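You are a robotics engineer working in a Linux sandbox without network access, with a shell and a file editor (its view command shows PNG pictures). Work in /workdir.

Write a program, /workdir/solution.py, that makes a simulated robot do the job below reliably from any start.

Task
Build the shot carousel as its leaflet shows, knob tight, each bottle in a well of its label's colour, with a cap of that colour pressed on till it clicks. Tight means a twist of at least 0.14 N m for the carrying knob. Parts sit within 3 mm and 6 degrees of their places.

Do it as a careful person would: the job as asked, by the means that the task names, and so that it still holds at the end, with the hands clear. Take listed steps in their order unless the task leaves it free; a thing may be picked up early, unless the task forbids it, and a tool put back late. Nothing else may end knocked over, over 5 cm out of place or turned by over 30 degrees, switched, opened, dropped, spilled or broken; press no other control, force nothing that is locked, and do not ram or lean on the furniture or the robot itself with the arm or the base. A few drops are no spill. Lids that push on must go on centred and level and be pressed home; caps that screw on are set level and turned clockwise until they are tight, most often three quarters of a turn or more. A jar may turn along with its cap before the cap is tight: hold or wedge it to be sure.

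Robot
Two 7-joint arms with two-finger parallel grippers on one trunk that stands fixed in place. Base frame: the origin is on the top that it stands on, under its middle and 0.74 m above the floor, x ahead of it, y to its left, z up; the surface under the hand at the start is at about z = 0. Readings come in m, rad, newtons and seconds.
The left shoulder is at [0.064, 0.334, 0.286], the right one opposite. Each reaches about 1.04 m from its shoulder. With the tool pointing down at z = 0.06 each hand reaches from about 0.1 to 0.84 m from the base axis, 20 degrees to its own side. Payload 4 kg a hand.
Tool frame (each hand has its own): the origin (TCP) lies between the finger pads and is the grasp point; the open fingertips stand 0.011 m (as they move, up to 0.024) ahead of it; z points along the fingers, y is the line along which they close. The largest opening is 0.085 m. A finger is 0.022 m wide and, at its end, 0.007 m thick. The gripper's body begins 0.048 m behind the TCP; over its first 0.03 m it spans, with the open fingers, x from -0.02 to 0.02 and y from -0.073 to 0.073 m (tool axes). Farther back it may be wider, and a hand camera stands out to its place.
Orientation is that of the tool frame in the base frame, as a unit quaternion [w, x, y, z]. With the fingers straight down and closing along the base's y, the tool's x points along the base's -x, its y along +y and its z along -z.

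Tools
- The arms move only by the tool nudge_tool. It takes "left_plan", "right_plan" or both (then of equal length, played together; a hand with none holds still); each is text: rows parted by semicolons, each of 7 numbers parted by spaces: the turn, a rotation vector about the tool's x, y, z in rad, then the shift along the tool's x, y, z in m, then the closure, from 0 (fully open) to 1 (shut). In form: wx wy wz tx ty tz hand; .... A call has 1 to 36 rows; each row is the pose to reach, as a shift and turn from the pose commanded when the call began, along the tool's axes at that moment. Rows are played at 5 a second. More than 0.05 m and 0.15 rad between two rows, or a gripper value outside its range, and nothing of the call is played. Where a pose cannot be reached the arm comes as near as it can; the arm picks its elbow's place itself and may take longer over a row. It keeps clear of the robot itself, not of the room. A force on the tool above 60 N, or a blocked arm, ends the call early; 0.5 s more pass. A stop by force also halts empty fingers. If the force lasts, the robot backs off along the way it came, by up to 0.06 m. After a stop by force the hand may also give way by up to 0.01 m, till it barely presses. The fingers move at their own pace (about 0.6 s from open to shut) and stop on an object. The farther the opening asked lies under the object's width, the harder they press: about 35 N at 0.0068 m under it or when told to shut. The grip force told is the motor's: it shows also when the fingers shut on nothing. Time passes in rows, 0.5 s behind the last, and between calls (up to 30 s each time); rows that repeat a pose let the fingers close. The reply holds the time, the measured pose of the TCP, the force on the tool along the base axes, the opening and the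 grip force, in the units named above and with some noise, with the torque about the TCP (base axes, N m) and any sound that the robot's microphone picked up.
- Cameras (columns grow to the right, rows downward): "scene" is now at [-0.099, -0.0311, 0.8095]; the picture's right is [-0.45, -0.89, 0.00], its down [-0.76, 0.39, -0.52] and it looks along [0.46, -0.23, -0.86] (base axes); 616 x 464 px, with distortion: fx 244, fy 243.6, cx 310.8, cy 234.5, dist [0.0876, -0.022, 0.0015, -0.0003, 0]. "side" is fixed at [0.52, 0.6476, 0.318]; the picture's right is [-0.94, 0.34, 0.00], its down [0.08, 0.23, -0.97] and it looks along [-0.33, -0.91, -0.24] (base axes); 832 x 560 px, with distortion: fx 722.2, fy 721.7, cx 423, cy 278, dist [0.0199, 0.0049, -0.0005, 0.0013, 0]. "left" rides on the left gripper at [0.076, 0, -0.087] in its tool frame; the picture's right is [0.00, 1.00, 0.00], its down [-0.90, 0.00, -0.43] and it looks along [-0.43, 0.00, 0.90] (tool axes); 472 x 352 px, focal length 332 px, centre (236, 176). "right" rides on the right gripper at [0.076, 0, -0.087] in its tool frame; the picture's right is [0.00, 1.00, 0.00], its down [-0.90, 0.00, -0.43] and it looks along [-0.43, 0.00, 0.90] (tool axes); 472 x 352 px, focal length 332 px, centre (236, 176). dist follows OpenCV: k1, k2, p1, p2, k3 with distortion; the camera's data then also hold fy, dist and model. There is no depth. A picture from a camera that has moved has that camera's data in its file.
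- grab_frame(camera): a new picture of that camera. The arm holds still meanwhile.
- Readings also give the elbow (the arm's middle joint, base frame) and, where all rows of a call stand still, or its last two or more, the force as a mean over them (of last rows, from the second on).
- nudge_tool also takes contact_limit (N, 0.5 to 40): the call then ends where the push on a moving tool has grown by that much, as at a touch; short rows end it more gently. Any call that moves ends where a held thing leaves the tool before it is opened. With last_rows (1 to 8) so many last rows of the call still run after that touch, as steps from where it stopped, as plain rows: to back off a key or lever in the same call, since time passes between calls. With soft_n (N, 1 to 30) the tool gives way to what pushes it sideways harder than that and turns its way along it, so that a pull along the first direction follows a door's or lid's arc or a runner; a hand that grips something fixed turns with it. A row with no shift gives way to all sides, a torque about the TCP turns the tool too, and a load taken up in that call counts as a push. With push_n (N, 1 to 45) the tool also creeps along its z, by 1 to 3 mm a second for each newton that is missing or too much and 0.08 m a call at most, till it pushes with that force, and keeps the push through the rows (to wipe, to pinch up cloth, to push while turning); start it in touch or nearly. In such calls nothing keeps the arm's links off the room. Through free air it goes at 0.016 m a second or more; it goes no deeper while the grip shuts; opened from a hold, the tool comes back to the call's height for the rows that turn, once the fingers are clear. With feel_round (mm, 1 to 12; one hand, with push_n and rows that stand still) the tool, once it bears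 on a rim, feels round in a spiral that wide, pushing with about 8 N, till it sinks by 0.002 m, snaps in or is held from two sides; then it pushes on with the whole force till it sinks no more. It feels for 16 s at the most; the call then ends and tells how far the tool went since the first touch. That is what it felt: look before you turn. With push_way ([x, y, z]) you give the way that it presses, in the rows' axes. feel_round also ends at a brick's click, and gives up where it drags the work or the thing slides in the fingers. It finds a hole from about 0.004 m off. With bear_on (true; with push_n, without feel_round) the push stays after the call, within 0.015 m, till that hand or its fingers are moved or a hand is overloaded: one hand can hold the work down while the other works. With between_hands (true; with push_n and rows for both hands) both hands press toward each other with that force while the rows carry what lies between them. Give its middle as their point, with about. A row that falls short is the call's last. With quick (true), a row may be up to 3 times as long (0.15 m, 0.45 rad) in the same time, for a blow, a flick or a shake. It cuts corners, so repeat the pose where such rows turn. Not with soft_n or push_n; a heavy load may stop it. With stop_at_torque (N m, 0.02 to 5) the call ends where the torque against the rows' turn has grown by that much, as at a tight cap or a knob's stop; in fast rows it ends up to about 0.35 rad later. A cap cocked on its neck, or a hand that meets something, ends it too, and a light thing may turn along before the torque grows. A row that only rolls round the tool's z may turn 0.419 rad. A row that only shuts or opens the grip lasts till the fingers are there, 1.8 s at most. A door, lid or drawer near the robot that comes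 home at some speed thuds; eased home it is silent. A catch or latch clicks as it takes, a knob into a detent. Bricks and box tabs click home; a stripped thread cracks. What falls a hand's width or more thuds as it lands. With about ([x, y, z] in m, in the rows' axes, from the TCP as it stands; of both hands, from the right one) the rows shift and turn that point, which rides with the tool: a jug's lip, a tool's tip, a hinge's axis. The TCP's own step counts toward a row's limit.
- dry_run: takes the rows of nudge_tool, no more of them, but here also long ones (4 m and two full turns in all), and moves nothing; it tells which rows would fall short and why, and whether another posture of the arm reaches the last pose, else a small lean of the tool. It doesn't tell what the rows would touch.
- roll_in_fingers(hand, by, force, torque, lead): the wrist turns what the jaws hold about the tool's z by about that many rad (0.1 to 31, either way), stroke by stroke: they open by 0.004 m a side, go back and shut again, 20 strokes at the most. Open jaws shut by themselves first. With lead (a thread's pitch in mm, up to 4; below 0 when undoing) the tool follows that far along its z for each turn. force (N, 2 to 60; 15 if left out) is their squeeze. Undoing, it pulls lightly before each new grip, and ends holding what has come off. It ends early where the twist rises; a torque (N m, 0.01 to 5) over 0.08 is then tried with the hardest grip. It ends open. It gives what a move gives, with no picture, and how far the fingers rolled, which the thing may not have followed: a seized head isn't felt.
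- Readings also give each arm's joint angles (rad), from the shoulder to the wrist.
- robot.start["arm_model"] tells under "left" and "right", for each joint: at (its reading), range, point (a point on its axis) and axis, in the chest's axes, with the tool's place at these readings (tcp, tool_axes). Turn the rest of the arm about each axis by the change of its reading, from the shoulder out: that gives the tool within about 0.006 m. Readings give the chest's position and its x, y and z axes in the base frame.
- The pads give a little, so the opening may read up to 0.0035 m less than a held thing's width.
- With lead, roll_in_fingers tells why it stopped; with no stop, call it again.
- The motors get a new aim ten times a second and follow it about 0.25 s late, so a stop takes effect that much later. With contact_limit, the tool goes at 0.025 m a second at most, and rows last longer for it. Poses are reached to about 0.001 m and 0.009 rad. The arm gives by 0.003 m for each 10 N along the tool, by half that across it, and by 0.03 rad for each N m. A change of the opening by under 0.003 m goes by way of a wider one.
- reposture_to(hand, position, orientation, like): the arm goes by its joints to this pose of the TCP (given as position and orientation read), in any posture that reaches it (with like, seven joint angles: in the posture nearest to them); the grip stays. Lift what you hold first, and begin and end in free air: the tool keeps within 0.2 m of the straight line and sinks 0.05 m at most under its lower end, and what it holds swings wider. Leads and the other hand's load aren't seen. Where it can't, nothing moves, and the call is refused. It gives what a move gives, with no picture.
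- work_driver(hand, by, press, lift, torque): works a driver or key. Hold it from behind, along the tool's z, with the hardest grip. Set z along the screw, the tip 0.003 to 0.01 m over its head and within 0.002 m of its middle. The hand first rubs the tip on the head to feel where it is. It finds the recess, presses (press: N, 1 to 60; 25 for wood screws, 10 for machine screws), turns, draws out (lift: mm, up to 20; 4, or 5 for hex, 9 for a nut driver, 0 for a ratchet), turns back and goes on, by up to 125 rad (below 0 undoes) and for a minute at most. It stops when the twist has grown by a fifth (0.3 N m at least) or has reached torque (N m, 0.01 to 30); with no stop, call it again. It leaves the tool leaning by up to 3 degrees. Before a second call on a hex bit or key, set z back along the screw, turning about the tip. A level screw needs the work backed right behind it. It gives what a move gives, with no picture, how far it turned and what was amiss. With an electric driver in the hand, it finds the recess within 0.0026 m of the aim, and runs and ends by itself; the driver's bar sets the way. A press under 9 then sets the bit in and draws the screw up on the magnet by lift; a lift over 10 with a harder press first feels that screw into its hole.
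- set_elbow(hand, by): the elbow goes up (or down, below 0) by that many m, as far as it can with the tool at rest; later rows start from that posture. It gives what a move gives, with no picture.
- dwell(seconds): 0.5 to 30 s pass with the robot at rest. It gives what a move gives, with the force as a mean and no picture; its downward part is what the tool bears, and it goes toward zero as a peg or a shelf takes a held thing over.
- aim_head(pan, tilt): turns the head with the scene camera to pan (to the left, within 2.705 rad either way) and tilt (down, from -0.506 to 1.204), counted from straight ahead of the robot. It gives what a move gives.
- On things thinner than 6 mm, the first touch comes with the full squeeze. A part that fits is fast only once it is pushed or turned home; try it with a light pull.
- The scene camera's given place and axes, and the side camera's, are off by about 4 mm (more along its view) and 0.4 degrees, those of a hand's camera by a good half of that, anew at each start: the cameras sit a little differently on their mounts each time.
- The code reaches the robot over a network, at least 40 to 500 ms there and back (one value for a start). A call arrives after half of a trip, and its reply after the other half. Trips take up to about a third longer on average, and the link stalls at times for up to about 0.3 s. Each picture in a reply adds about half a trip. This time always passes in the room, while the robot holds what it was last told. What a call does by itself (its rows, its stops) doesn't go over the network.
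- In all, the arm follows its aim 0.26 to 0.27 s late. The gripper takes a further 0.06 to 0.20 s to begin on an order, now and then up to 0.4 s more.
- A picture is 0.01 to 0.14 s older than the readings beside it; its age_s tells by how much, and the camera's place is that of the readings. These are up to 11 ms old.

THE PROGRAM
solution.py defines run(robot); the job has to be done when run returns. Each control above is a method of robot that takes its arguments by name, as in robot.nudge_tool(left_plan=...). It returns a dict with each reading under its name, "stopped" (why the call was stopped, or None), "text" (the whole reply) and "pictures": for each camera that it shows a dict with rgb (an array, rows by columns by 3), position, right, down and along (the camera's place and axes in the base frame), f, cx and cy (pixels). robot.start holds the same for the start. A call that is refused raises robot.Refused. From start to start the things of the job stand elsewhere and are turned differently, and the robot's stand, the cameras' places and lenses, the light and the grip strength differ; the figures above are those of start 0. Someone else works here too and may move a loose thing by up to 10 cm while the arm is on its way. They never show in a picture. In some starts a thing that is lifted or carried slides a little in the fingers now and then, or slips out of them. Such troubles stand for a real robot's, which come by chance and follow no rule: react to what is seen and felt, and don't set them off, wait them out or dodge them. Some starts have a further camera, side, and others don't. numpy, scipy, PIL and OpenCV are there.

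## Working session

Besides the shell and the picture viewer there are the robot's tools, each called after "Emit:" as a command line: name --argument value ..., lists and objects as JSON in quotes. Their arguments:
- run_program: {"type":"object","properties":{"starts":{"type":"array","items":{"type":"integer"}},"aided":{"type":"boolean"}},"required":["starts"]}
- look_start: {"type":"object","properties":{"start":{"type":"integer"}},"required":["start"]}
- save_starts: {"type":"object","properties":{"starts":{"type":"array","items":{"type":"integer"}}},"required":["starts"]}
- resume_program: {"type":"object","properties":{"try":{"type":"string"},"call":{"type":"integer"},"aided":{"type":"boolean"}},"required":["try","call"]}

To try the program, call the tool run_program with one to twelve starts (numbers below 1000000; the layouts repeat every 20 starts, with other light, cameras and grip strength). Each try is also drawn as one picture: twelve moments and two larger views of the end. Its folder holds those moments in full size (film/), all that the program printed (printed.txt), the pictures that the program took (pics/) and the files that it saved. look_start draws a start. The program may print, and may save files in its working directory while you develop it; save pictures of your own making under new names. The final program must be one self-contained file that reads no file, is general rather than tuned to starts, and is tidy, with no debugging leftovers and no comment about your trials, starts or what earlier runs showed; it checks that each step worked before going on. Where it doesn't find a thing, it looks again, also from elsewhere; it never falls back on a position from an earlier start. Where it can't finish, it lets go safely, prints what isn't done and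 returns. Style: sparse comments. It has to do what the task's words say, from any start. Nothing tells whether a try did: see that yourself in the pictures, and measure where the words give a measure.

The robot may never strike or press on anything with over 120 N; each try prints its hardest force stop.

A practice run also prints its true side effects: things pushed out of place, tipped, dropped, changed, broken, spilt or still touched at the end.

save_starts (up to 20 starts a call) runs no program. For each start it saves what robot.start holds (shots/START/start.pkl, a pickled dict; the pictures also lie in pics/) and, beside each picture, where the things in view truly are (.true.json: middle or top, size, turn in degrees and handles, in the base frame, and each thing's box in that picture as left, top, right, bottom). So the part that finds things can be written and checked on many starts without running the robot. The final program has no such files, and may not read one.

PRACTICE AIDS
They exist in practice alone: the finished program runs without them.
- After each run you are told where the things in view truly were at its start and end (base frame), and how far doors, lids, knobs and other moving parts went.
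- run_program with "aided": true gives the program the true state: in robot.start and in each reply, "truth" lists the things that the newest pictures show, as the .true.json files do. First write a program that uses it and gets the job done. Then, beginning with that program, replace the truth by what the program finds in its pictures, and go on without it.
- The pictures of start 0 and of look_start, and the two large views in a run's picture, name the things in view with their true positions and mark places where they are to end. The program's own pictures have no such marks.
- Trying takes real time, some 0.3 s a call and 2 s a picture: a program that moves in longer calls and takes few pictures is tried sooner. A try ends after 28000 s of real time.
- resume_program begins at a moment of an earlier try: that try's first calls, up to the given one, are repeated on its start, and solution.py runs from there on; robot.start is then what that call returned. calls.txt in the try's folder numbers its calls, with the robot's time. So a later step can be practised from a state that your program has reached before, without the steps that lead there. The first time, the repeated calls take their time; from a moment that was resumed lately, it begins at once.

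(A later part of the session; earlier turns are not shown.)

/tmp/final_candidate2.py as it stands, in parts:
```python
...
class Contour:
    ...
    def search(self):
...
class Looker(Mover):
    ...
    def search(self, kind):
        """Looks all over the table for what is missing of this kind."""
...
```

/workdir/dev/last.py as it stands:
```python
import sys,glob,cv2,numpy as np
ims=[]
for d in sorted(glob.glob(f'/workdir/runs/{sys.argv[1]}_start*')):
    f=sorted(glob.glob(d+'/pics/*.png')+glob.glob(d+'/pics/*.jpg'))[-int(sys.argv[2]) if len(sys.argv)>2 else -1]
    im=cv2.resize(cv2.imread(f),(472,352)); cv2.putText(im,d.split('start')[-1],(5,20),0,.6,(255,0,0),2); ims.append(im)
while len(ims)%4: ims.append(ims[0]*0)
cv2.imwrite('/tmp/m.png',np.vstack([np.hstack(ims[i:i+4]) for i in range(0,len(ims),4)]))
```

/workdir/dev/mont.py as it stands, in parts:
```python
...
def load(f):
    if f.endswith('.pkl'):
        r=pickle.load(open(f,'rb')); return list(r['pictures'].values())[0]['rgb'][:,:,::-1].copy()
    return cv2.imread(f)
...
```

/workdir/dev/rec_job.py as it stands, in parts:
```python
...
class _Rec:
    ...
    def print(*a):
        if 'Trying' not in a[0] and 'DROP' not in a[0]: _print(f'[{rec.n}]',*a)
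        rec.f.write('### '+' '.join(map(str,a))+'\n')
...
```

Emit:
run_program --starts '[214001,58210,730411,16932,405553,999034,62716,348877,127398,883619]'

```text
start 214001: the program ran to its end; ended at 1048 s after 573 calls; force stops 0; side effects: none; picture: runs/035_start214001/film.png
truly, at the start (base frame, m): carousel foot middle [0.298, 0.115, 0.075], turned -86.0 degrees; bearing ring middle [0.436, 0.169, 0.006], turned -80.0 degrees; day turntable middle [0.244, 0.337, 0.027], turned -80.0 degrees; ginger shot bottle middle [0.126, 0.097, 0.042], turned 143.0 degrees; turmeric shot bottle middle [0.115, -0.07, 0.042], turned 89.0 degrees; ginger shot bottle middle [0.28, -0.139, 0.042], turned -79.0 degrees; turmeric shot bottle middle [0.326, -0.013, 0.042], turned 80.0 degrees; ginger shot bottle middle [0.443, -0.27, 0.042], turned 31.0 degrees; turmeric shot bottle middle [0.521, -0.19, 0.042], turned 45.0 degrees; ginger shot bottle middle [0.321, -0.323, 0.042], turned -90.0 degrees; column sleeve middle [0.447, -0.182, 0.025], turned 141.0 degrees; green shot cap middle [0.131, -0.169, 0.009], turned 114.0 degrees; orange shot cap middle [0.361, -0.1, 0.009], turned -173.0 degrees; green shot cap middle [0.211, -0.142, 0.009], turned 35.0 degrees; orange shot cap middle [0.17, 0.014, 0.009], turned 57.0 degrees; green shot cap middle [0.236, -0.057, 0.009], turned 30.0 degrees
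truly, at the end (base frame, m): carousel foot middle [0.298, 0.115, 0.075], turned -86.0 degrees; bearing ring middle [0.299, 0.114, 0.026], turned -112.0 degrees; day turntable middle [0.298, 0.115, 0.059], turned -93.0 degrees; ginger shot bottle middle [0.235, 0.119, 0.08], turned 160.0 degrees; turmeric shot bottle middle [0.263, 0.166, 0.08], turned 91.0 degrees; ginger shot bottle middle [0.353, 0.083, 0.08], turned -77.0 degrees; turmeric shot bottle middle [0.309, 0.053, 0.08], turned 51.0 degrees; ginger shot bottle middle [0.316, 0.175, 0.08], turned 93.0 degrees; turmeric shot bottle middle [0.357, 0.138, 0.08], turned 32.0 degrees; ginger shot bottle middle [0.257, 0.068, 0.08], turned -12.0 degrees; column sleeve middle [0.298, 0.115, 0.111], turned -172.0 degrees; green shot cap middle [0.257, 0.068, 0.116], turned 103.0 degrees; orange shot cap middle [0.309, 0.053, 0.116], turned 171.0 degrees; green shot cap middle [0.235, 0.119, 0.116], turned 66.0 degrees; orange shot cap middle [0.263, 0.166, 0.116], turned 104.0 degrees; green shot cap middle [0.353, 0.083, 0.116], turned 62.0 degrees
Trying again: the sleeve has slid too far in the fingers.
The carousel is built.

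start 58210: the program ran to its end; ended at 1138 s after 586 calls; force stops 0; side effects: none; picture: runs/035_start58210/film.png
truly, at the start (base frame, m): carousel foot middle [0.325, 0.038, 0.075], turned -88.0 degrees; bearing ring middle [0.434, 0.236, 0.006], turned -1.0 degrees; day turntable middle [0.263, 0.275, 0.027], turned -79.0 degrees; ginger shot bottle middle [0.333, -0.383, 0.042], turned -12.0 degrees; turmeric shot bottle middle [0.129, -0.178, 0.042], turned 83.0 degrees; ginger shot bottle middle [0.556, -0.206, 0.042], turned 90.0 degrees; turmeric shot bottle middle [0.382, -0.309, 0.042], turned -8.0 degrees; ginger shot bottle middle [0.447, -0.088, 0.042], turned -98.0 degrees; turmeric shot bottle middle [0.287, -0.09, 0.042], turned 175.0 degrees; ginger shot bottle middle [0.505, -0.063, 0.042], turned 167.0 degrees; column sleeve middle [0.444, 0.095, 0.025], turned 98.0 degrees; green shot cap middle [0.046, -0.177, 0.009], turned 169.0 degrees; orange shot cap middle [0.208, -0.039, 0.009], turned 13.0 degrees; green shot cap middle [0.355, -0.087, 0.009], turned -129.0 degrees; orange shot cap middle [0.445, -0.156, 0.009], turned 98.0 degrees; green shot cap middle [0.241, -0.153, 0.009], turned 26.0 degrees
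truly, at the end (base frame, m): carousel foot middle [0.324, 0.038, 0.075], turned -88.0 degrees; bearing ring middle [0.324, 0.037, 0.026], turned -13.0 degrees; day turntable middle [0.324, 0.038, 0.059], turned -95.0 degrees; ginger shot bottle middle [0.343, 0.097, 0.08], turned 81.0 degrees; turmeric shot bottle middle [0.383, 0.062, 0.08], turned 143.0 degrees; ginger shot bottle middle [0.262, 0.044, 0.08], turned -164.0 degrees; turmeric shot bottle middle [0.289, 0.091, 0.08], turned 39.0 degrees; ginger shot bottle middle [0.282, -0.008, 0.08], turned -98.0 degrees; turmeric shot bottle middle [0.333, -0.024, 0.08], turned -168.0 degrees; ginger shot bottle middle [0.379, 0.005, 0.08], turned -167.0 degrees; column sleeve middle [0.325, 0.038, 0.111], turned 116.0 degrees; green shot cap middle [0.379, 0.005, 0.116], turned -116.0 degrees; orange shot cap middle [0.333, -0.024, 0.116], turned 134.0 degrees; green shot cap middle [0.343, 0.097, 0.116], turned -116.0 degrees; orange shot cap middle [0.289, 0.091, 0.116], turned -175.0 degrees; green shot cap middle [0.262, 0.044, 0.116], turned 42.0 degrees
Trying again: the fingers did not close on the knob.
Trying again: the ginger bottle has slipped out of the fingers.
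The carousel is built.

start 730411: the program ran to its end; ended at 960 s after 561 calls; force stops 0; side effects: none; picture: runs/035_start730411/film.png
truly, at the start (base frame, m): carousel foot middle [0.34, 0.06, 0.075], turned -90.0 degrees; bearing ring middle [0.471, 0.112, 0.006], turned 42.0 degrees; day turntable middle [0.326, 0.288, 0.027], turned -93.0 degrees; ginger shot bottle middle [0.259, -0.233, 0.042], turned -114.0 degrees; turmeric shot bottle middle [0.37, -0.073, 0.042], turned 14.0 degrees; ginger shot bottle middle [0.086, 0.03, 0.042], turned -108.0 degrees; turmeric shot bottle middle [0.183, -0.272, 0.042], turned -2.0 degrees; ginger shot bottle middle [0.344, -0.175, 0.042], turned 86.0 degrees; turmeric shot bottle middle [0.142, -0.055, 0.042], turned 101.0 degrees; ginger shot bottle middle [0.561, -0.195, 0.042], turned -62.0 degrees; column sleeve middle [0.145, 0.098, 0.025], turned -153.0 degrees; green shot cap middle [0.453, -0.099, 0.009], turned 45.0 degrees; orange shot cap middle [0.17, -0.147, 0.009], turned 159.0 degrees; green shot cap middle [0.463, -0.246, 0.009], turned -153.0 degrees; orange shot cap middle [0.152, -0.328, 0.009], turned -3.0 degrees; green shot cap middle [0.216, -0.04, 0.009], turned -151.0 degrees
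truly, at the end (base frame, m): carousel foot middle [0.34, 0.06, 0.075], turned -90.0 degrees; bearing ring middle [0.341, 0.06, 0.026], turned 10.0 degrees; day turntable middle [0.34, 0.06, 0.059], turned -139.0 degrees; ginger shot bottle middle [0.298, 0.108, 0.08], turned -114.0 degrees; turmeric shot bottle middle [0.304, 0.01, 0.08], turned -2.0 degrees; ginger shot bottle middle [0.277, 0.058, 0.08], turned -123.0 degrees; turmeric shot bottle middle [0.397, 0.035, 0.08], turned 57.0 degrees; ginger shot bottle middle [0.357, -0.002, 0.08], turned 99.0 degrees; turmeric shot bottle middle [0.352, 0.123, 0.08], turned 130.0 degrees; ginger shot bottle middle [0.397, 0.09, 0.08], turned -63.0 degrees; column sleeve middle [0.34, 0.06, 0.111], turned 178.0 degrees; green shot cap middle [0.357, -0.002, 0.116], turned 14.0 degrees; orange shot cap middle [0.397, 0.035, 0.116], turned -157.0 degrees; green shot cap middle [0.397, 0.09, 0.116], turned -108.0 degrees; orange shot cap middle [0.352, 0.123, 0.116], turned -3.0 degrees; green shot cap middle [0.298, 0.108, 0.116], turned -122.0 degrees
The carousel is built.

start 16932: the program ran to its end; ended at 1078 s after 578 calls; force stops 0; side effects: none; picture: runs/035_start16932/film.png
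truly, at the start (base frame, m): carousel foot middle [0.328, 0.063, 0.075], turned -89.0 degrees; bearing ring middle [0.497, 0.032, 0.006], turned 173.0 degrees; day turntable middle [0.32, 0.279, 0.027], turned 81.0 degrees; ginger shot bottle middle [0.06, -0.122, 0.042], turned -74.0 degrees; turmeric shot bottle middle [0.175, -0.095, 0.042], turned 157.0 degrees; ginger shot bottle middle [0.181, -0.303, 0.042], turned -81.0 degrees; turmeric shot bottle middle [0.297, -0.057, 0.042], turned 40.0 degrees; ginger shot bottle middle [0.508, -0.18, 0.042], turned 163.0 degrees; turmeric shot bottle middle [0.267, -0.226, 0.042], turned -67.0 degrees; ginger shot bottle middle [0.33, -0.146, 0.042], turned -29.0 degrees; column sleeve middle [0.506, 0.218, 0.025], turned -64.0 degrees; green shot cap middle [0.371, -0.278, 0.009], turned 69.0 degrees; orange shot cap middle [0.18, -0.233, 0.009], turned 59.0 degrees; green shot cap middle [0.207, -0.035, 0.009], turned -43.0 degrees; orange shot cap middle [0.335, -0.216, 0.009], turned -40.0 degrees; green shot cap middle [0.442, -0.112, 0.009], turned -115.0 degrees
truly, at the end (base frame, m): carousel foot middle [0.244, 0.073, 0.075], turned -90.0 degrees; bearing ring middle [0.245, 0.073, 0.026], turned 115.0 degrees; day turntable middle [0.244, 0.073, 0.059], turned 79.0 degrees; ginger shot bottle middle [0.193, 0.111, 0.08], turned -47.0 degrees; turmeric shot bottle middle [0.183, 0.057, 0.08], turned -156.0 degrees; ginger shot bottle middle [0.305, 0.062, 0.08], turned 172.0 degrees; turmeric shot bottle middle [0.274, 0.017, 0.08], turned 69.0 degrees; ginger shot bottle middle [0.292, 0.114, 0.08], turned -154.0 degrees; turmeric shot bottle middle [0.241, 0.136, 0.08], turned -99.0 degrees;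 ginger shot bottle middle [0.22, 0.015, 0.08], turned -1.0 degrees; column sleeve middle [0.244, 0.073, 0.111], turned -111.0 degrees; green shot cap middle [0.193, 0.111, 0.116], turned 152.0 degrees; orange shot cap middle [0.274, 0.017, 0.116], turned 59.0 degrees; green shot cap middle [0.292, 0.114, 0.116], turned -60.0 degrees; orange shot cap middle [0.241, 0.136, 0.116], turned -13.0 degrees; green shot cap middle [0.22, 0.015, 0.116], turned -87.0 degrees
The carousel is built.

start 405553: the program ran to its end; ended at 1165 s after 608 calls; force stops 0; side effects: none; picture: runs/035_start405553/film.png
truly, at the start (base frame, m): carousel foot middle [0.325, -0.003, 0.075], turned -89.0 degrees; bearing ring middle [0.475, 0.135, 0.006], turned -90.0 degrees; day turntable middle [0.317, 0.236, 0.027], turned -95.0 degrees; ginger shot bottle middle [0.509, -0.252, 0.042], turned 151.0 degrees; turmeric shot bottle middle [0.452, -0.051, 0.042], turned 40.0 degrees; ginger shot bottle middle [0.303, -0.287, 0.042], turned 89.0 degrees; turmeric shot bottle middle [0.253, -0.175, 0.042], turned -88.0 degrees; ginger shot bottle middle [0.164, -0.019, 0.042], turned 19.0 degrees; turmeric shot bottle middle [0.342, -0.162, 0.042], turned -9.0 degrees; ginger shot bottle middle [0.428, -0.227, 0.042], turned 115.0 degrees; column sleeve middle [0.206, 0.041, 0.025], turned -125.0 degrees; green shot cap middle [0.104, -0.121, 0.009], turned -92.0 degrees; orange shot cap middle [0.243, -0.33, 0.009], turned -4.0 degrees; green shot cap middle [0.344, -0.342, 0.009], turned 70.0 degrees; orange shot cap middle [0.4, -0.16, 0.009], turned 123.0 degrees; green shot cap middle [0.159, -0.242, 0.009], turned 6.0 degrees
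truly, at the end (base frame, m): carousel foot middle [0.326, -0.003, 0.075], turned -89.0 degrees; bearing ring middle [0.325, -0.003, 0.026], turned -120.0 degrees; day turntable middle [0.325, -0.004, 0.059], turned -141.0 degrees; ginger shot bottle middle [0.341, -0.065, 0.08], turned -151.0 degrees; turmeric shot bottle middle [0.339, 0.057, 0.08], turned 86.0 degrees; ginger shot bottle middle [0.286, 0.044, 0.08], turned -164.0 degrees; turmeric shot bottle middle [0.287, -0.053, 0.08], turned -89.0 degrees; ginger shot bottle middle [0.262, -0.005, 0.08], turned 32.0 degrees; turmeric shot bottle middle [0.383, -0.03, 0.08], turned -53.0 degrees; ginger shot bottle middle [0.381, 0.025, 0.08], turned 143.0 degrees; column sleeve middle [0.325, -0.004, 0.111], turned -64.0 degrees; green shot cap middle [0.262, -0.005, 0.116], turned -48.0 degrees; orange shot cap middle [0.383, -0.03, 0.116], turned 40.0 degrees; green shot cap middle [0.381, 0.025, 0.116], turned 38.0 degrees; orange shot cap middle [0.287, -0.053, 0.116], turned 166.0 degrees; green shot cap middle [0.286, 0.044, 0.116], turned 33.0 degrees
Trying again: the ginger bottle has slipped out of the fingers.
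The carousel is built.

start 999034: the program ran to its end; ended at 1295 s after 595 calls; force stops 0; side effects: none; picture: runs/035_start999034/film.png
truly, at the start (base frame, m): carousel foot middle [0.297, 0.098, 0.075], turned -91.0 degrees; bearing ring middle [0.444, 0.278, 0.006], turned -111.0 degrees; day turntable middle [0.235, 0.338, 0.027], turned -3.0 degrees; ginger shot bottle middle [0.182, -0.033, 0.042], turned 53.0 degrees; turmeric shot bottle middle [0.289, -0.021, 0.042], turned 100.0 degrees; ginger shot bottle middle [0.227, -0.287, 0.042], turned 161.0 degrees; turmeric shot bottle middle [0.206, -0.105, 0.042], turned -13.0 degrees; ginger shot bottle middle [0.412, -0.079, 0.042], turned 86.0 degrees; turmeric shot bottle middle [0.355, -0.287, 0.042], turned -4.0 degrees; ginger shot bottle middle [0.151, -0.31, 0.042], turned -154.0 degrees; column sleeve middle [0.453, 0.138, 0.025], turned 139.0 degrees; green shot cap middle [0.124, -0.228, 0.009], turned -72.0 degrees; orange shot cap middle [0.079, -0.066, 0.009], turned -83.0 degrees; green shot cap middle [0.163, 0.061, 0.009], turned 162.0 degrees; orange shot cap middle [0.132, -0.152, 0.009], turned 149.0 degrees; green shot cap middle [0.453, 0.021, 0.009], turned 107.0 degrees
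truly, at the end (base frame, m): carousel foot middle [0.297, 0.099, 0.075], turned -91.0 degrees; bearing ring middle [0.297, 0.099, 0.026], turned -39.0 degrees; day turntable middle [0.297, 0.098, 0.059], turned -17.0 degrees; ginger shot bottle middle [0.279, 0.039, 0.08], turned 39.0 degrees; turmeric shot bottle middle [0.286, 0.16, 0.08], turned 175.0 degrees; ginger shot bottle middle [0.334, 0.046, 0.08], turned 11.0 degrees; turmeric shot bottle middle [0.36, 0.093, 0.08], turned -42.0 degrees; ginger shot bottle middle [0.34, 0.146, 0.08], turned 102.0 degrees; turmeric shot bottle middle [0.239, 0.075, 0.08], turned 27.0 degrees; ginger shot bottle middle [0.242, 0.129, 0.08], turned -33.0 degrees; column sleeve middle [0.297, 0.098, 0.111], turned 156.0 degrees; green shot cap middle [0.334, 0.046, 0.116], turned -132.0 degrees; orange shot cap middle [0.286, 0.16, 0.116], turned -7.0 degrees; green shot cap middle [0.242, 0.129, 0.116], turned 119.0 degrees; orange shot cap middle [0.36, 0.093, 0.116], turned -164.0 degrees; green shot cap middle [0.34, 0.146, 0.116], turned 122.0 degrees
The carousel is built.

start 62716: the program ran to its end; ended at 1080 s after 568 calls; force stops 0; side effects: none; picture: runs/035_start62716/film.png
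truly, at the start (base frame, m): carousel foot middle [0.29, 0.113, 0.075], turned 93.0 degrees; bearing ring middle [0.428, 0.229, 0.006], turned -89.0 degrees; day turntable middle [0.267, 0.327, 0.027], turned -98.0 degrees; ginger shot bottle middle [0.42, 0.096, 0.042], turned -32.0 degrees; turmeric shot bottle middle [0.288, -0.217, 0.042], turned -21.0 degrees; ginger shot bottle middle [0.038, -0.242, 0.042], turned -70.0 degrees; turmeric shot bottle middle [0.36, -0.271, 0.042], turned 0.0 degrees; ginger shot bottle middle [0.302, -0.055, 0.042], turned -97.0 degrees; turmeric shot bottle middle [0.4, -0.126, 0.042], turned -62.0 degrees; ginger shot bottle middle [0.396, -0.186, 0.042], turned 96.0 degrees; column sleeve middle [0.43, 0.002, 0.025], turned -85.0 degrees; green shot cap middle [0.076, 0.07, 0.009], turned -103.0 degrees; orange shot cap middle [0.556, -0.091, 0.009], turned 55.0 degrees; green shot cap middle [0.152, -0.062, 0.009], turned 109.0 degrees; orange shot cap middle [0.155, -0.159, 0.009], turned 109.0 degrees; green shot cap middle [0.119, 0.148, 0.009], turned -94.0 degrees
truly, at the end (base frame, m): carousel foot middle [0.29, 0.113, 0.075], turned 93.0 degrees; bearing ring middle [0.289, 0.112, 0.026], turned -123.0 degrees; day turntable middle [0.289, 0.113, 0.059], turned -115.0 degrees; ginger shot bottle middle [0.233, 0.139, 0.08], turned -47.0 degrees; turmeric shot bottle middle [0.276, 0.174, 0.08], turned 23.0 degrees; ginger shot bottle middle [0.233, 0.085, 0.08], turned 64.0 degrees; turmeric shot bottle middle [0.277, 0.05, 0.08], turned 43.0 degrees; ginger shot bottle middle [0.328, 0.064, 0.08], turned -112.0 degrees; turmeric shot bottle middle [0.352, 0.113, 0.08], turned -63.0 degrees; ginger shot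 bottle middle [0.328, 0.163, 0.08], turned 125.0 degrees; column sleeve middle [0.289, 0.113, 0.111], turned -73.0 degrees; green shot cap middle [0.328, 0.064, 0.116], turned 135.0 degrees; orange shot cap middle [0.352, 0.113, 0.116], turned -20.0 degrees; green shot cap middle [0.233, 0.139, 0.116], turned 139.0 degrees; orange shot cap middle [0.276, 0.174, 0.116], turned 151.0 degrees; green shot cap middle [0.233, 0.085, 0.116], turned -107.0 degrees
The carousel is built.

start 348877: the program ran to its end; ended at 1271 s after 584 calls; force stops 0; side effects: none; picture: runs/035_start348877/film.png
truly, at the start (base frame, m): carousel foot middle [0.312, -0.033, 0.075], turned -94.0 degrees; bearing ring middle [0.467, -0.101, 0.006], turned 170.0 degrees; day turntable middle [0.342, 0.2, 0.027], turned -88.0 degrees; ginger shot bottle middle [0.362, -0.29, 0.042], turned -165.0 degrees; turmeric shot bottle middle [0.183, -0.143, 0.042], turned -108.0 degrees; ginger shot bottle middle [0.436, -0.358, 0.042], turned 12.0 degrees; turmeric shot bottle middle [0.271, -0.308, 0.042], turned -24.0 degrees; ginger shot bottle middle [0.164, 0.02, 0.042], turned 82.0 degrees; turmeric shot bottle middle [0.43, 0.033, 0.042], turned 102.0 degrees; ginger shot bottle middle [0.485, -0.3, 0.042], turned -81.0 degrees; column sleeve middle [0.49, 0.187, 0.025], turned 130.0 degrees; green shot cap middle [0.117, -0.143, 0.009], turned 110.0 degrees; orange shot cap middle [0.174, -0.35, 0.009], turned -116.0 degrees; green shot cap middle [0.365, -0.351, 0.009], turned 18.0 degrees; orange shot cap middle [0.377, -0.417, 0.009], turned -164.0 degrees; green shot cap middle [0.099, -0.422, 0.009], turned -139.0 degrees
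truly, at the end (base frame, m): carousel foot middle [0.312, -0.033, 0.075], turned -94.0 degrees; bearing ring middle [0.312, -0.033, 0.026], turned 151.0 degrees; day turntable middle [0.311, -0.033, 0.059], turned -118.0 degrees; ginger shot bottle middle [0.353, 0.014, 0.08], turned -130.0 degrees; turmeric shot bottle middle [0.3, 0.028, 0.08], turned -104.0 degrees; ginger shot bottle middle [0.254, -0.058, 0.08], turned 13.0 degrees; turmeric shot bottle middle [0.373, -0.035, 0.08], turned 81.0 degrees; ginger shot bottle middle [0.256, -0.004, 0.08], turned 82.0 degrees; turmeric shot bottle middle [0.296, -0.095, 0.08], turned 177.0 degrees; ginger shot bottle middle [0.35, -0.083, 0.08], turned -6.0 degrees; column sleeve middle [0.311, -0.033, 0.111], turned 73.0 degrees; green shot cap middle [0.256, -0.004, 0.116], turned 138.0 degrees; orange shot cap middle [0.373, -0.035, 0.116], turned -57.0 degrees; green shot cap middle [0.35, -0.083, 0.116], turned 62.0 degrees; orange shot cap middle [0.3, 0.028, 0.116], turned -44.0 degrees; green shot cap middle [0.353, 0.014, 0.116], turned -123.0 degrees
Trying again: the turmeric bottle has slipped out of the fingers.
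The carousel is built.

start 127398: the program ran to its end; ended at 926 s after 549 calls; force stops 0; side effects: none; picture: runs/035_start127398/film.png
truly, at the start (base frame, m): carousel foot middle [0.359, -0.153, 0.075], turned -84.0 degrees; bearing ring middle [0.495, 0.001, 0.006], turned -96.0 degrees; day turntable middle [0.301, 0.077, 0.027], turned -102.0 degrees; ginger shot bottle middle [0.284, -0.467, 0.042], turned -176.0 degrees; turmeric shot bottle middle [0.191, -0.416, 0.042], turned -135.0 degrees; ginger shot bottle middle [0.182, -0.164, 0.042], turned 130.0 degrees; turmeric shot bottle middle [0.391, -0.295, 0.042], turned 55.0 degrees; ginger shot bottle middle [0.484, -0.306, 0.042], turned -169.0 degrees; turmeric shot bottle middle [0.199, -0.228, 0.042], turned 114.0 degrees; ginger shot bottle middle [0.093, -0.473, 0.042], turned 11.0 degrees; column sleeve middle [0.482, -0.078, 0.025], turned -155.0 degrees; green shot cap middle [0.32, -0.357, 0.009], turned 48.0 degrees; orange shot cap middle [0.416, -0.407, 0.009], turned -141.0 degrees; green shot cap middle [0.066, -0.19, 0.009], turned -161.0 degrees; orange shot cap middle [0.555, -0.507, 0.009], turned 101.0 degrees; green shot cap middle [0.183, -0.084, 0.009], turned -159.0 degrees
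truly, at the end (base frame, m): carousel foot middle [0.359, -0.153, 0.075], turned -84.0 degrees; bearing ring middle [0.359, -0.153, 0.026], turned -98.0 degrees; day turntable middle [0.359, -0.153, 0.059], turned -129.0 degrees; ginger shot bottle middle [0.296, -0.167, 0.08], turned -145.0 degrees; turmeric shot bottle middle [0.419, -0.167, 0.08], turned -58.0 degrees; ginger shot bottle middle [0.311, -0.113, 0.08], turned 132.0 degrees; turmeric shot bottle middle [0.331, -0.211, 0.08], turned 102.0 degrees; ginger shot bottle middle [0.408, -0.114, 0.08], turned -152.0 degrees; turmeric shot bottle middle [0.36, -0.089, 0.08], turned 132.0 degrees; ginger shot bottle middle [0.385, -0.211, 0.08], turned 73.0 degrees; column sleeve middle [0.359, -0.153, 0.111], turned -146.0 degrees; green shot cap middle [0.385, -0.211, 0.116], turned 93.0 degrees; orange shot cap middle [0.419, -0.167, 0.116], turned -95.0 degrees; green shot cap middle [0.408, -0.114, 0.116], turned 172.0 degrees; orange shot cap middle [0.36, -0.089, 0.116], turned -138.0 degrees; green shot cap middle [0.311, -0.113, 0.116], turned -141.0 degrees
The carousel is built.

start 883619: the program ran to its end; ended at 1064 s after 590 calls; force stops 0; side effects: none; picture: runs/035_start883619/film.png
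truly, at the start (base frame, m): carousel foot middle [0.285, 0.121, 0.075], turned -92.0 degrees; bearing ring middle [0.448, 0.243, 0.006], turned -86.0 degrees; day turntable middle [0.231, 0.357, 0.027], turned -90.0 degrees; ginger shot bottle middle [0.293, -0.083, 0.042], turned 104.0 degrees; turmeric shot bottle middle [0.44, 0.043, 0.042], turned -21.0 degrees; ginger shot bottle middle [0.172, 0.16, 0.042], turned -97.0 degrees; turmeric shot bottle middle [0.147, -0.307, 0.042], turned -133.0 degrees; ginger shot bottle middle [0.264, -0.323, 0.042], turned -64.0 degrees; turmeric shot bottle middle [0.314, -0.159, 0.042], turned -117.0 degrees; ginger shot bottle middle [0.19, -0.048, 0.042], turned 26.0 degrees; column sleeve middle [0.438, 0.115, 0.025], turned -109.0 degrees; green shot cap middle [0.383, -0.209, 0.009], turned -179.0 degrees; orange shot cap middle [0.191, -0.211, 0.009], turned -159.0 degrees; green shot cap middle [0.135, -0.135, 0.009], turned -149.0 degrees; orange shot cap middle [0.254, -0.001, 0.009], turned 79.0 degrees; green shot cap middle [0.48, -0.18, 0.009], turned 179.0 degrees
truly, at the end (base frame, m): carousel foot middle [0.285, 0.122, 0.075], turned -93.0 degrees; bearing ring middle [0.285, 0.122, 0.026], turned -113.0 degrees; day turntable middle [0.284, 0.122, 0.059], turned -102.0 degrees; ginger shot bottle middle [0.335, 0.082, 0.08], turned -178.0 degrees; turmeric shot bottle middle [0.258, 0.177, 0.08], turned 71.0 degrees; ginger shot bottle middle [0.311, 0.18, 0.08], turned -95.0 degrees; turmeric shot bottle middle [0.347, 0.137, 0.08], turned -102.0 degrees; ginger shot bottle middle [0.222, 0.135, 0.08], turned 12.0 degrees; turmeric shot bottle middle [0.286, 0.059, 0.08], turned -132.0 degrees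; ginger shot bottle middle [0.236, 0.082, 0.08], turned -16.0 degrees; column sleeve middle [0.284, 0.122, 0.111], turned -91.0 degrees; green shot cap middle [0.236, 0.082, 0.116], turned -133.0 degrees; orange shot cap middle [0.258, 0.177, 0.116], turned -128.0 degrees; green shot cap middle [0.222, 0.135, 0.116], turned -118.0 degrees; orange shot cap middle [0.286, 0.059, 0.116], turned 64.0 degrees; green shot cap middle [0.311, 0.18, 0.116], turned -134.0 degrees
The carousel is built.
```

```bash
cd /workdir; md5sum solution.py runs/035_start*/solution.py | cut -c1-8 | sort | uniq -c; python3 dev/last.py 035; python3 - <<'E'
import cv2,numpy as np,glob
ims=[]
for d in sorted(glob.glob('runs/035_start*')):
    f=sorted(glob.glob(d+'/film/*.png'))[-1]; i=cv2.imread(f); h,w=i.shape[:2]
    i=i[int(h*.2):int(h*.8),int(w*.2):int(w*.8)]
    i=cv2.resize(i,(500,int(500*i.shape[0]/i.shape[1])),interpolation=cv2.INTER_CUBIC); ims.append(cv2.putText(i,d[14:],(5,20),0,.7,(255,0,0),2))
ims+= [ims[0]*0]*2
cv2.imwrite('/tmp/e.png',np.vstack([np.hstack(ims[i:i+4]) for i in (0,4,8)]))
fs=sorted(glob.glob('runs/035_start16932/film/*.png'))[:6]
ims=[cv2.putText(cv2.resize(cv2.imread(f),(640,400)),f.split('/')[-1],(60,20),0,.7,(255,0,0),2) for f in fs]
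cv2.imwrite('/tmp/f.png',np.vstack([np.hstack(ims[:3]),np.hstack(ims[3:])]))
E
```

```text
     11 2f317c70
```

View /tmp/m.png

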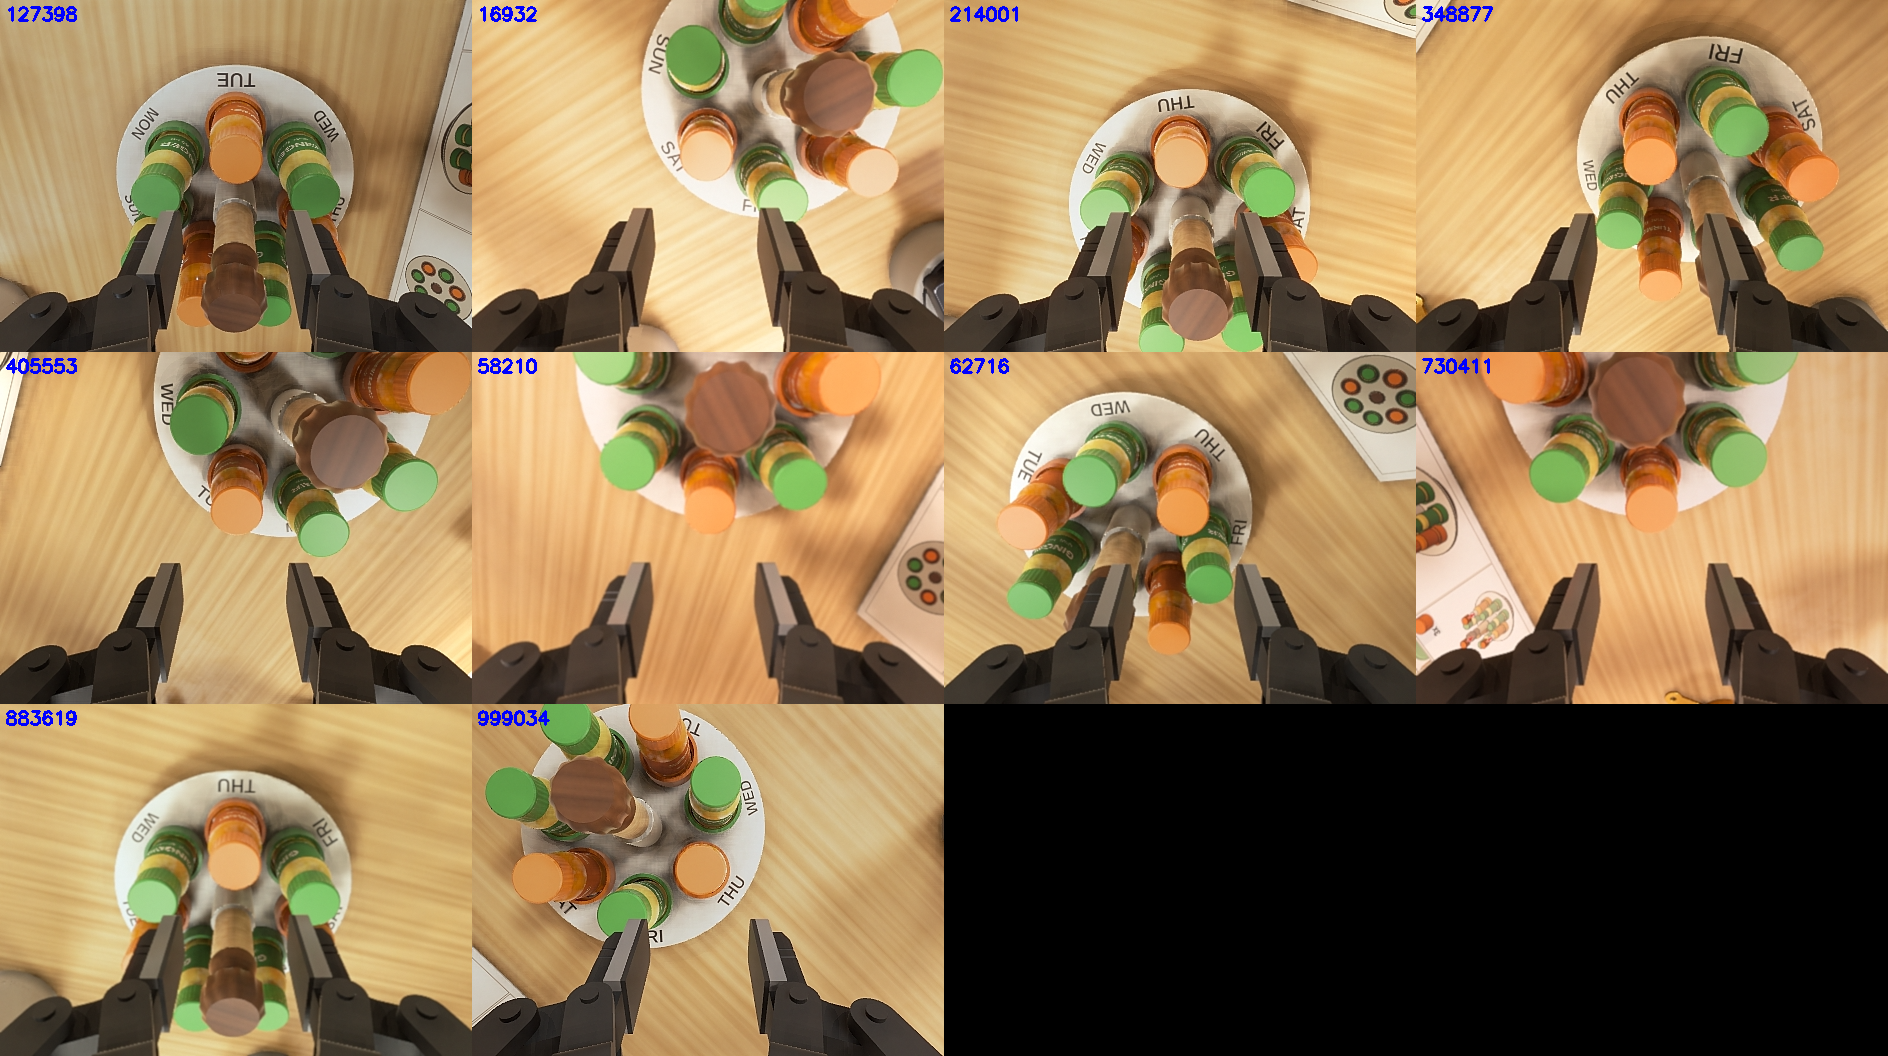

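View /tmp/e.png

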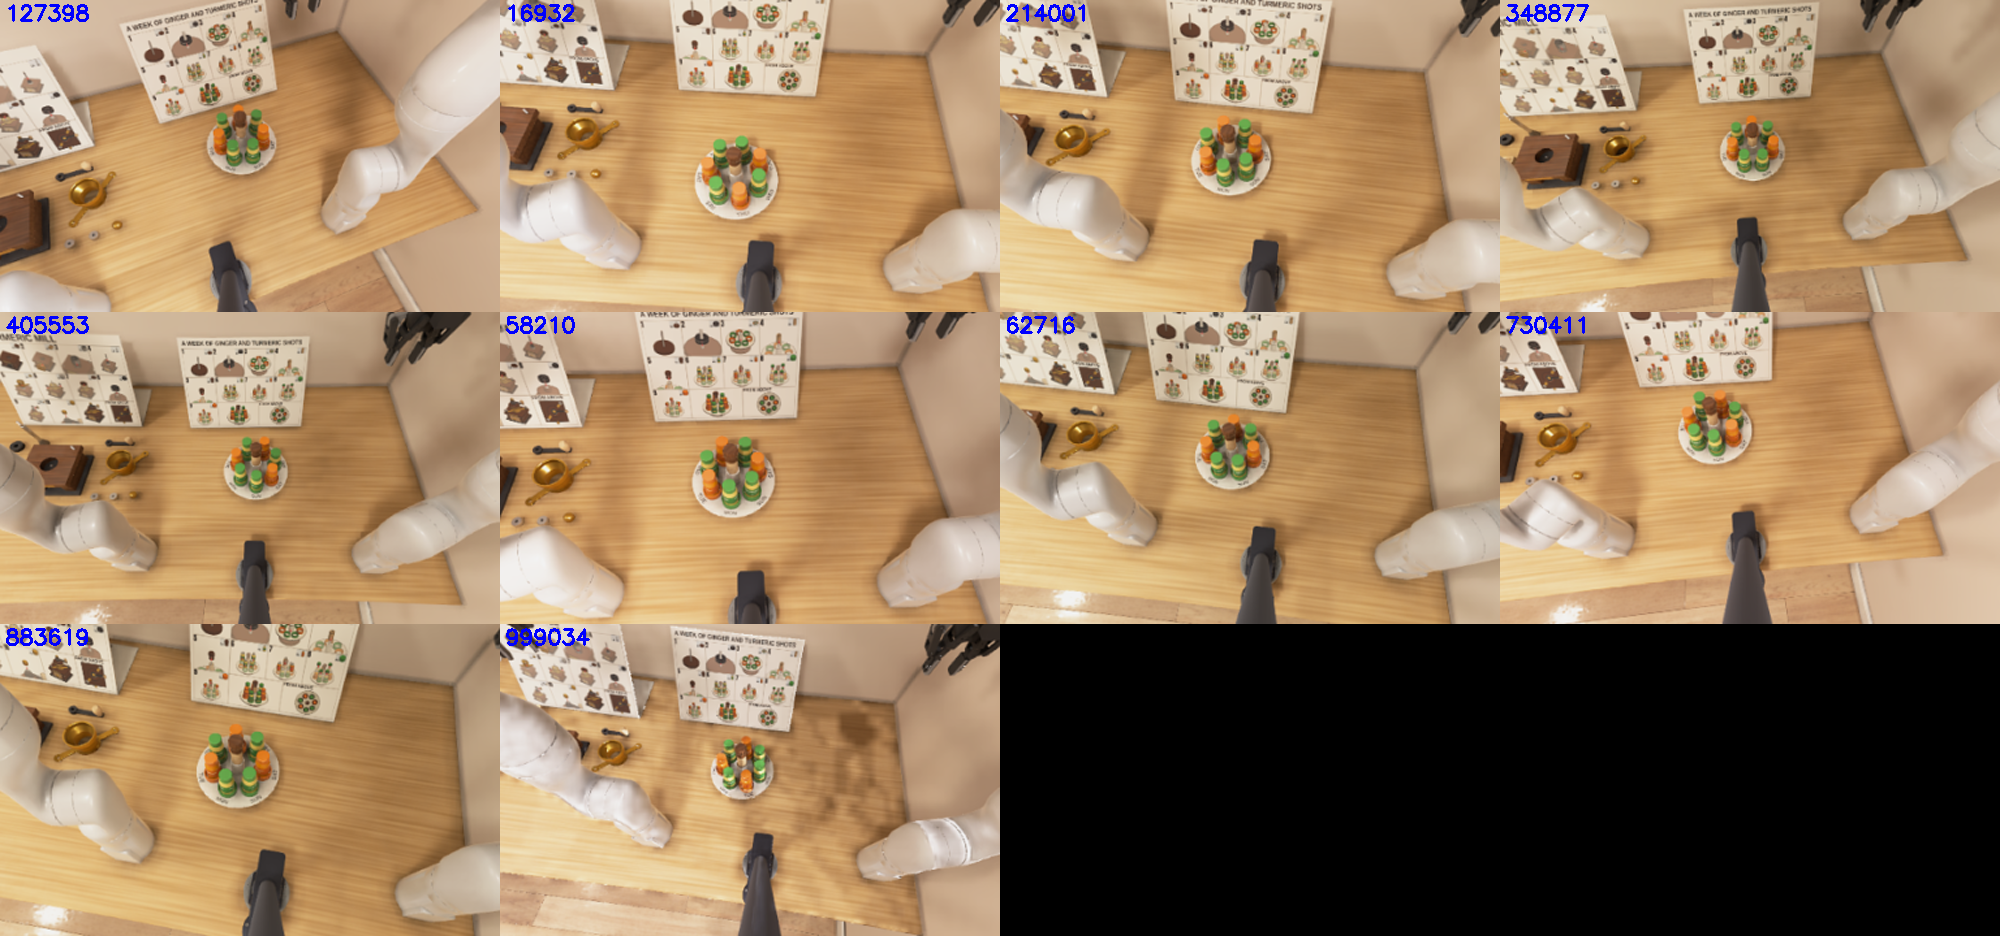

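View /tmp/f.png

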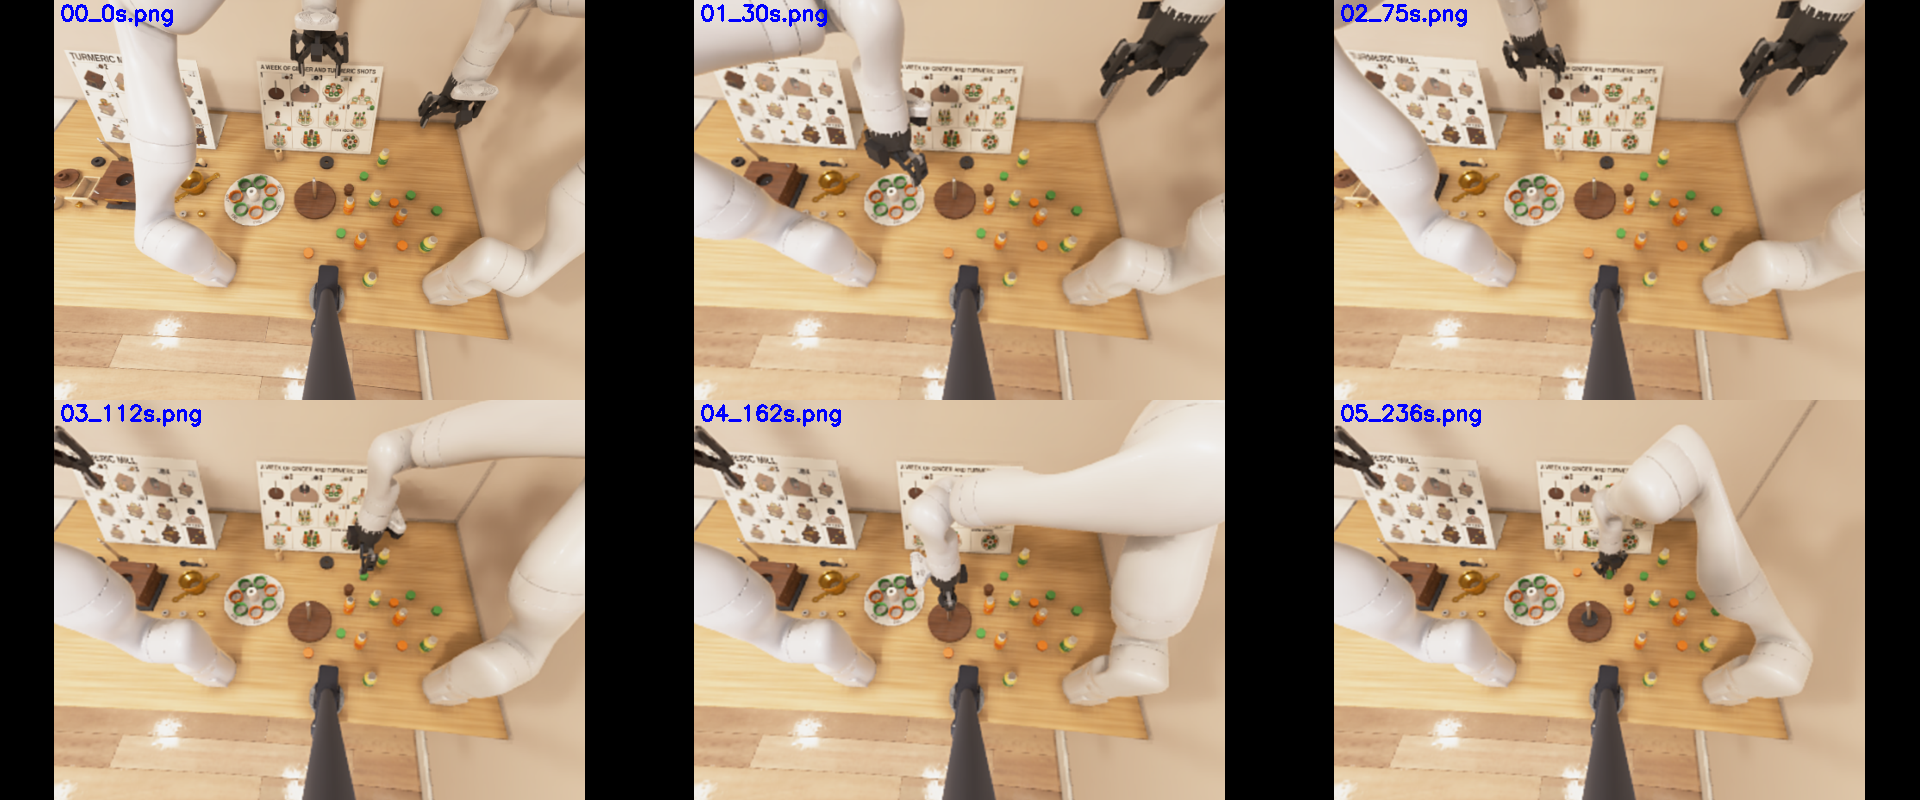

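```bash
cd /workdir && python3 - <<'E'
import glob,re,json
lo=[];F=[]
for f in glob.glob('runs/0[23][0-9]_start*/log.txt'):
    if int(f[5:8])<24 or f[5:8]=='034': continue
    zs=[]
    for l in open(f):
        if 'approach' in l: break
        m=re.search(r' [lr] \[([^\]]*)\] E\S+ \S+ F\[([^\]]*)\]',l)
        if m: zs.append(float(m[1].split(',')[2])); F.append(max(abs(float(x)) for x in m[2].split(',')))
    lo.append(min(zs))
print(len(lo),'logged tries; lowest TCP before first approach (mm):',min(lo),' largest force comp:',max(F))
for f in sorted(glob.glob('runs/035_start16932/pics/0[4-9]*.json')):
    print(f[-15:],json.load(open(f))['position'])
E
grep -h "" runs/035_start*/printed.txt | sort | uniq -c; md5sum solution.py
```

```text
72 logged tries; lowest TCP before first approach (mm): 193.2  largest force comp: 1.8
/043_right.json [0.5721, -0.0297, 0.4346]
/049_right.json [0.5824, -0.3287, 0.4348]
/054_right.json [0.3936, -0.3291, 0.4345]
/058_right.json [0.3225, -0.3295, 0.3979]
s/066_left.json [0.5827, 0.2219, 0.4344]
s/071_left.json [0.5127, 0.2214, 0.3985]
s/076_left.json [0.2264, 0.0387, 0.2761]
s/081_left.json [0.4067, -0.008, 0.2761]
s/086_left.json [0.3574, 0.1718, 0.2755]
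/095_right.json [0.3983, -0.1517, 0.2747]
     10 The carousel is built.
      1 Trying again: the fingers did not close on the knob.
      2 Trying again: the ginger bottle has slipped out of the fingers.
      1 Trying again: the sleeve has slid too far in the fingers.
      1 Trying again: the turmeric bottle has slipped out of the fingers.
2f317c70d57f450e8e6b8fc6e027baf2  solution.py
```

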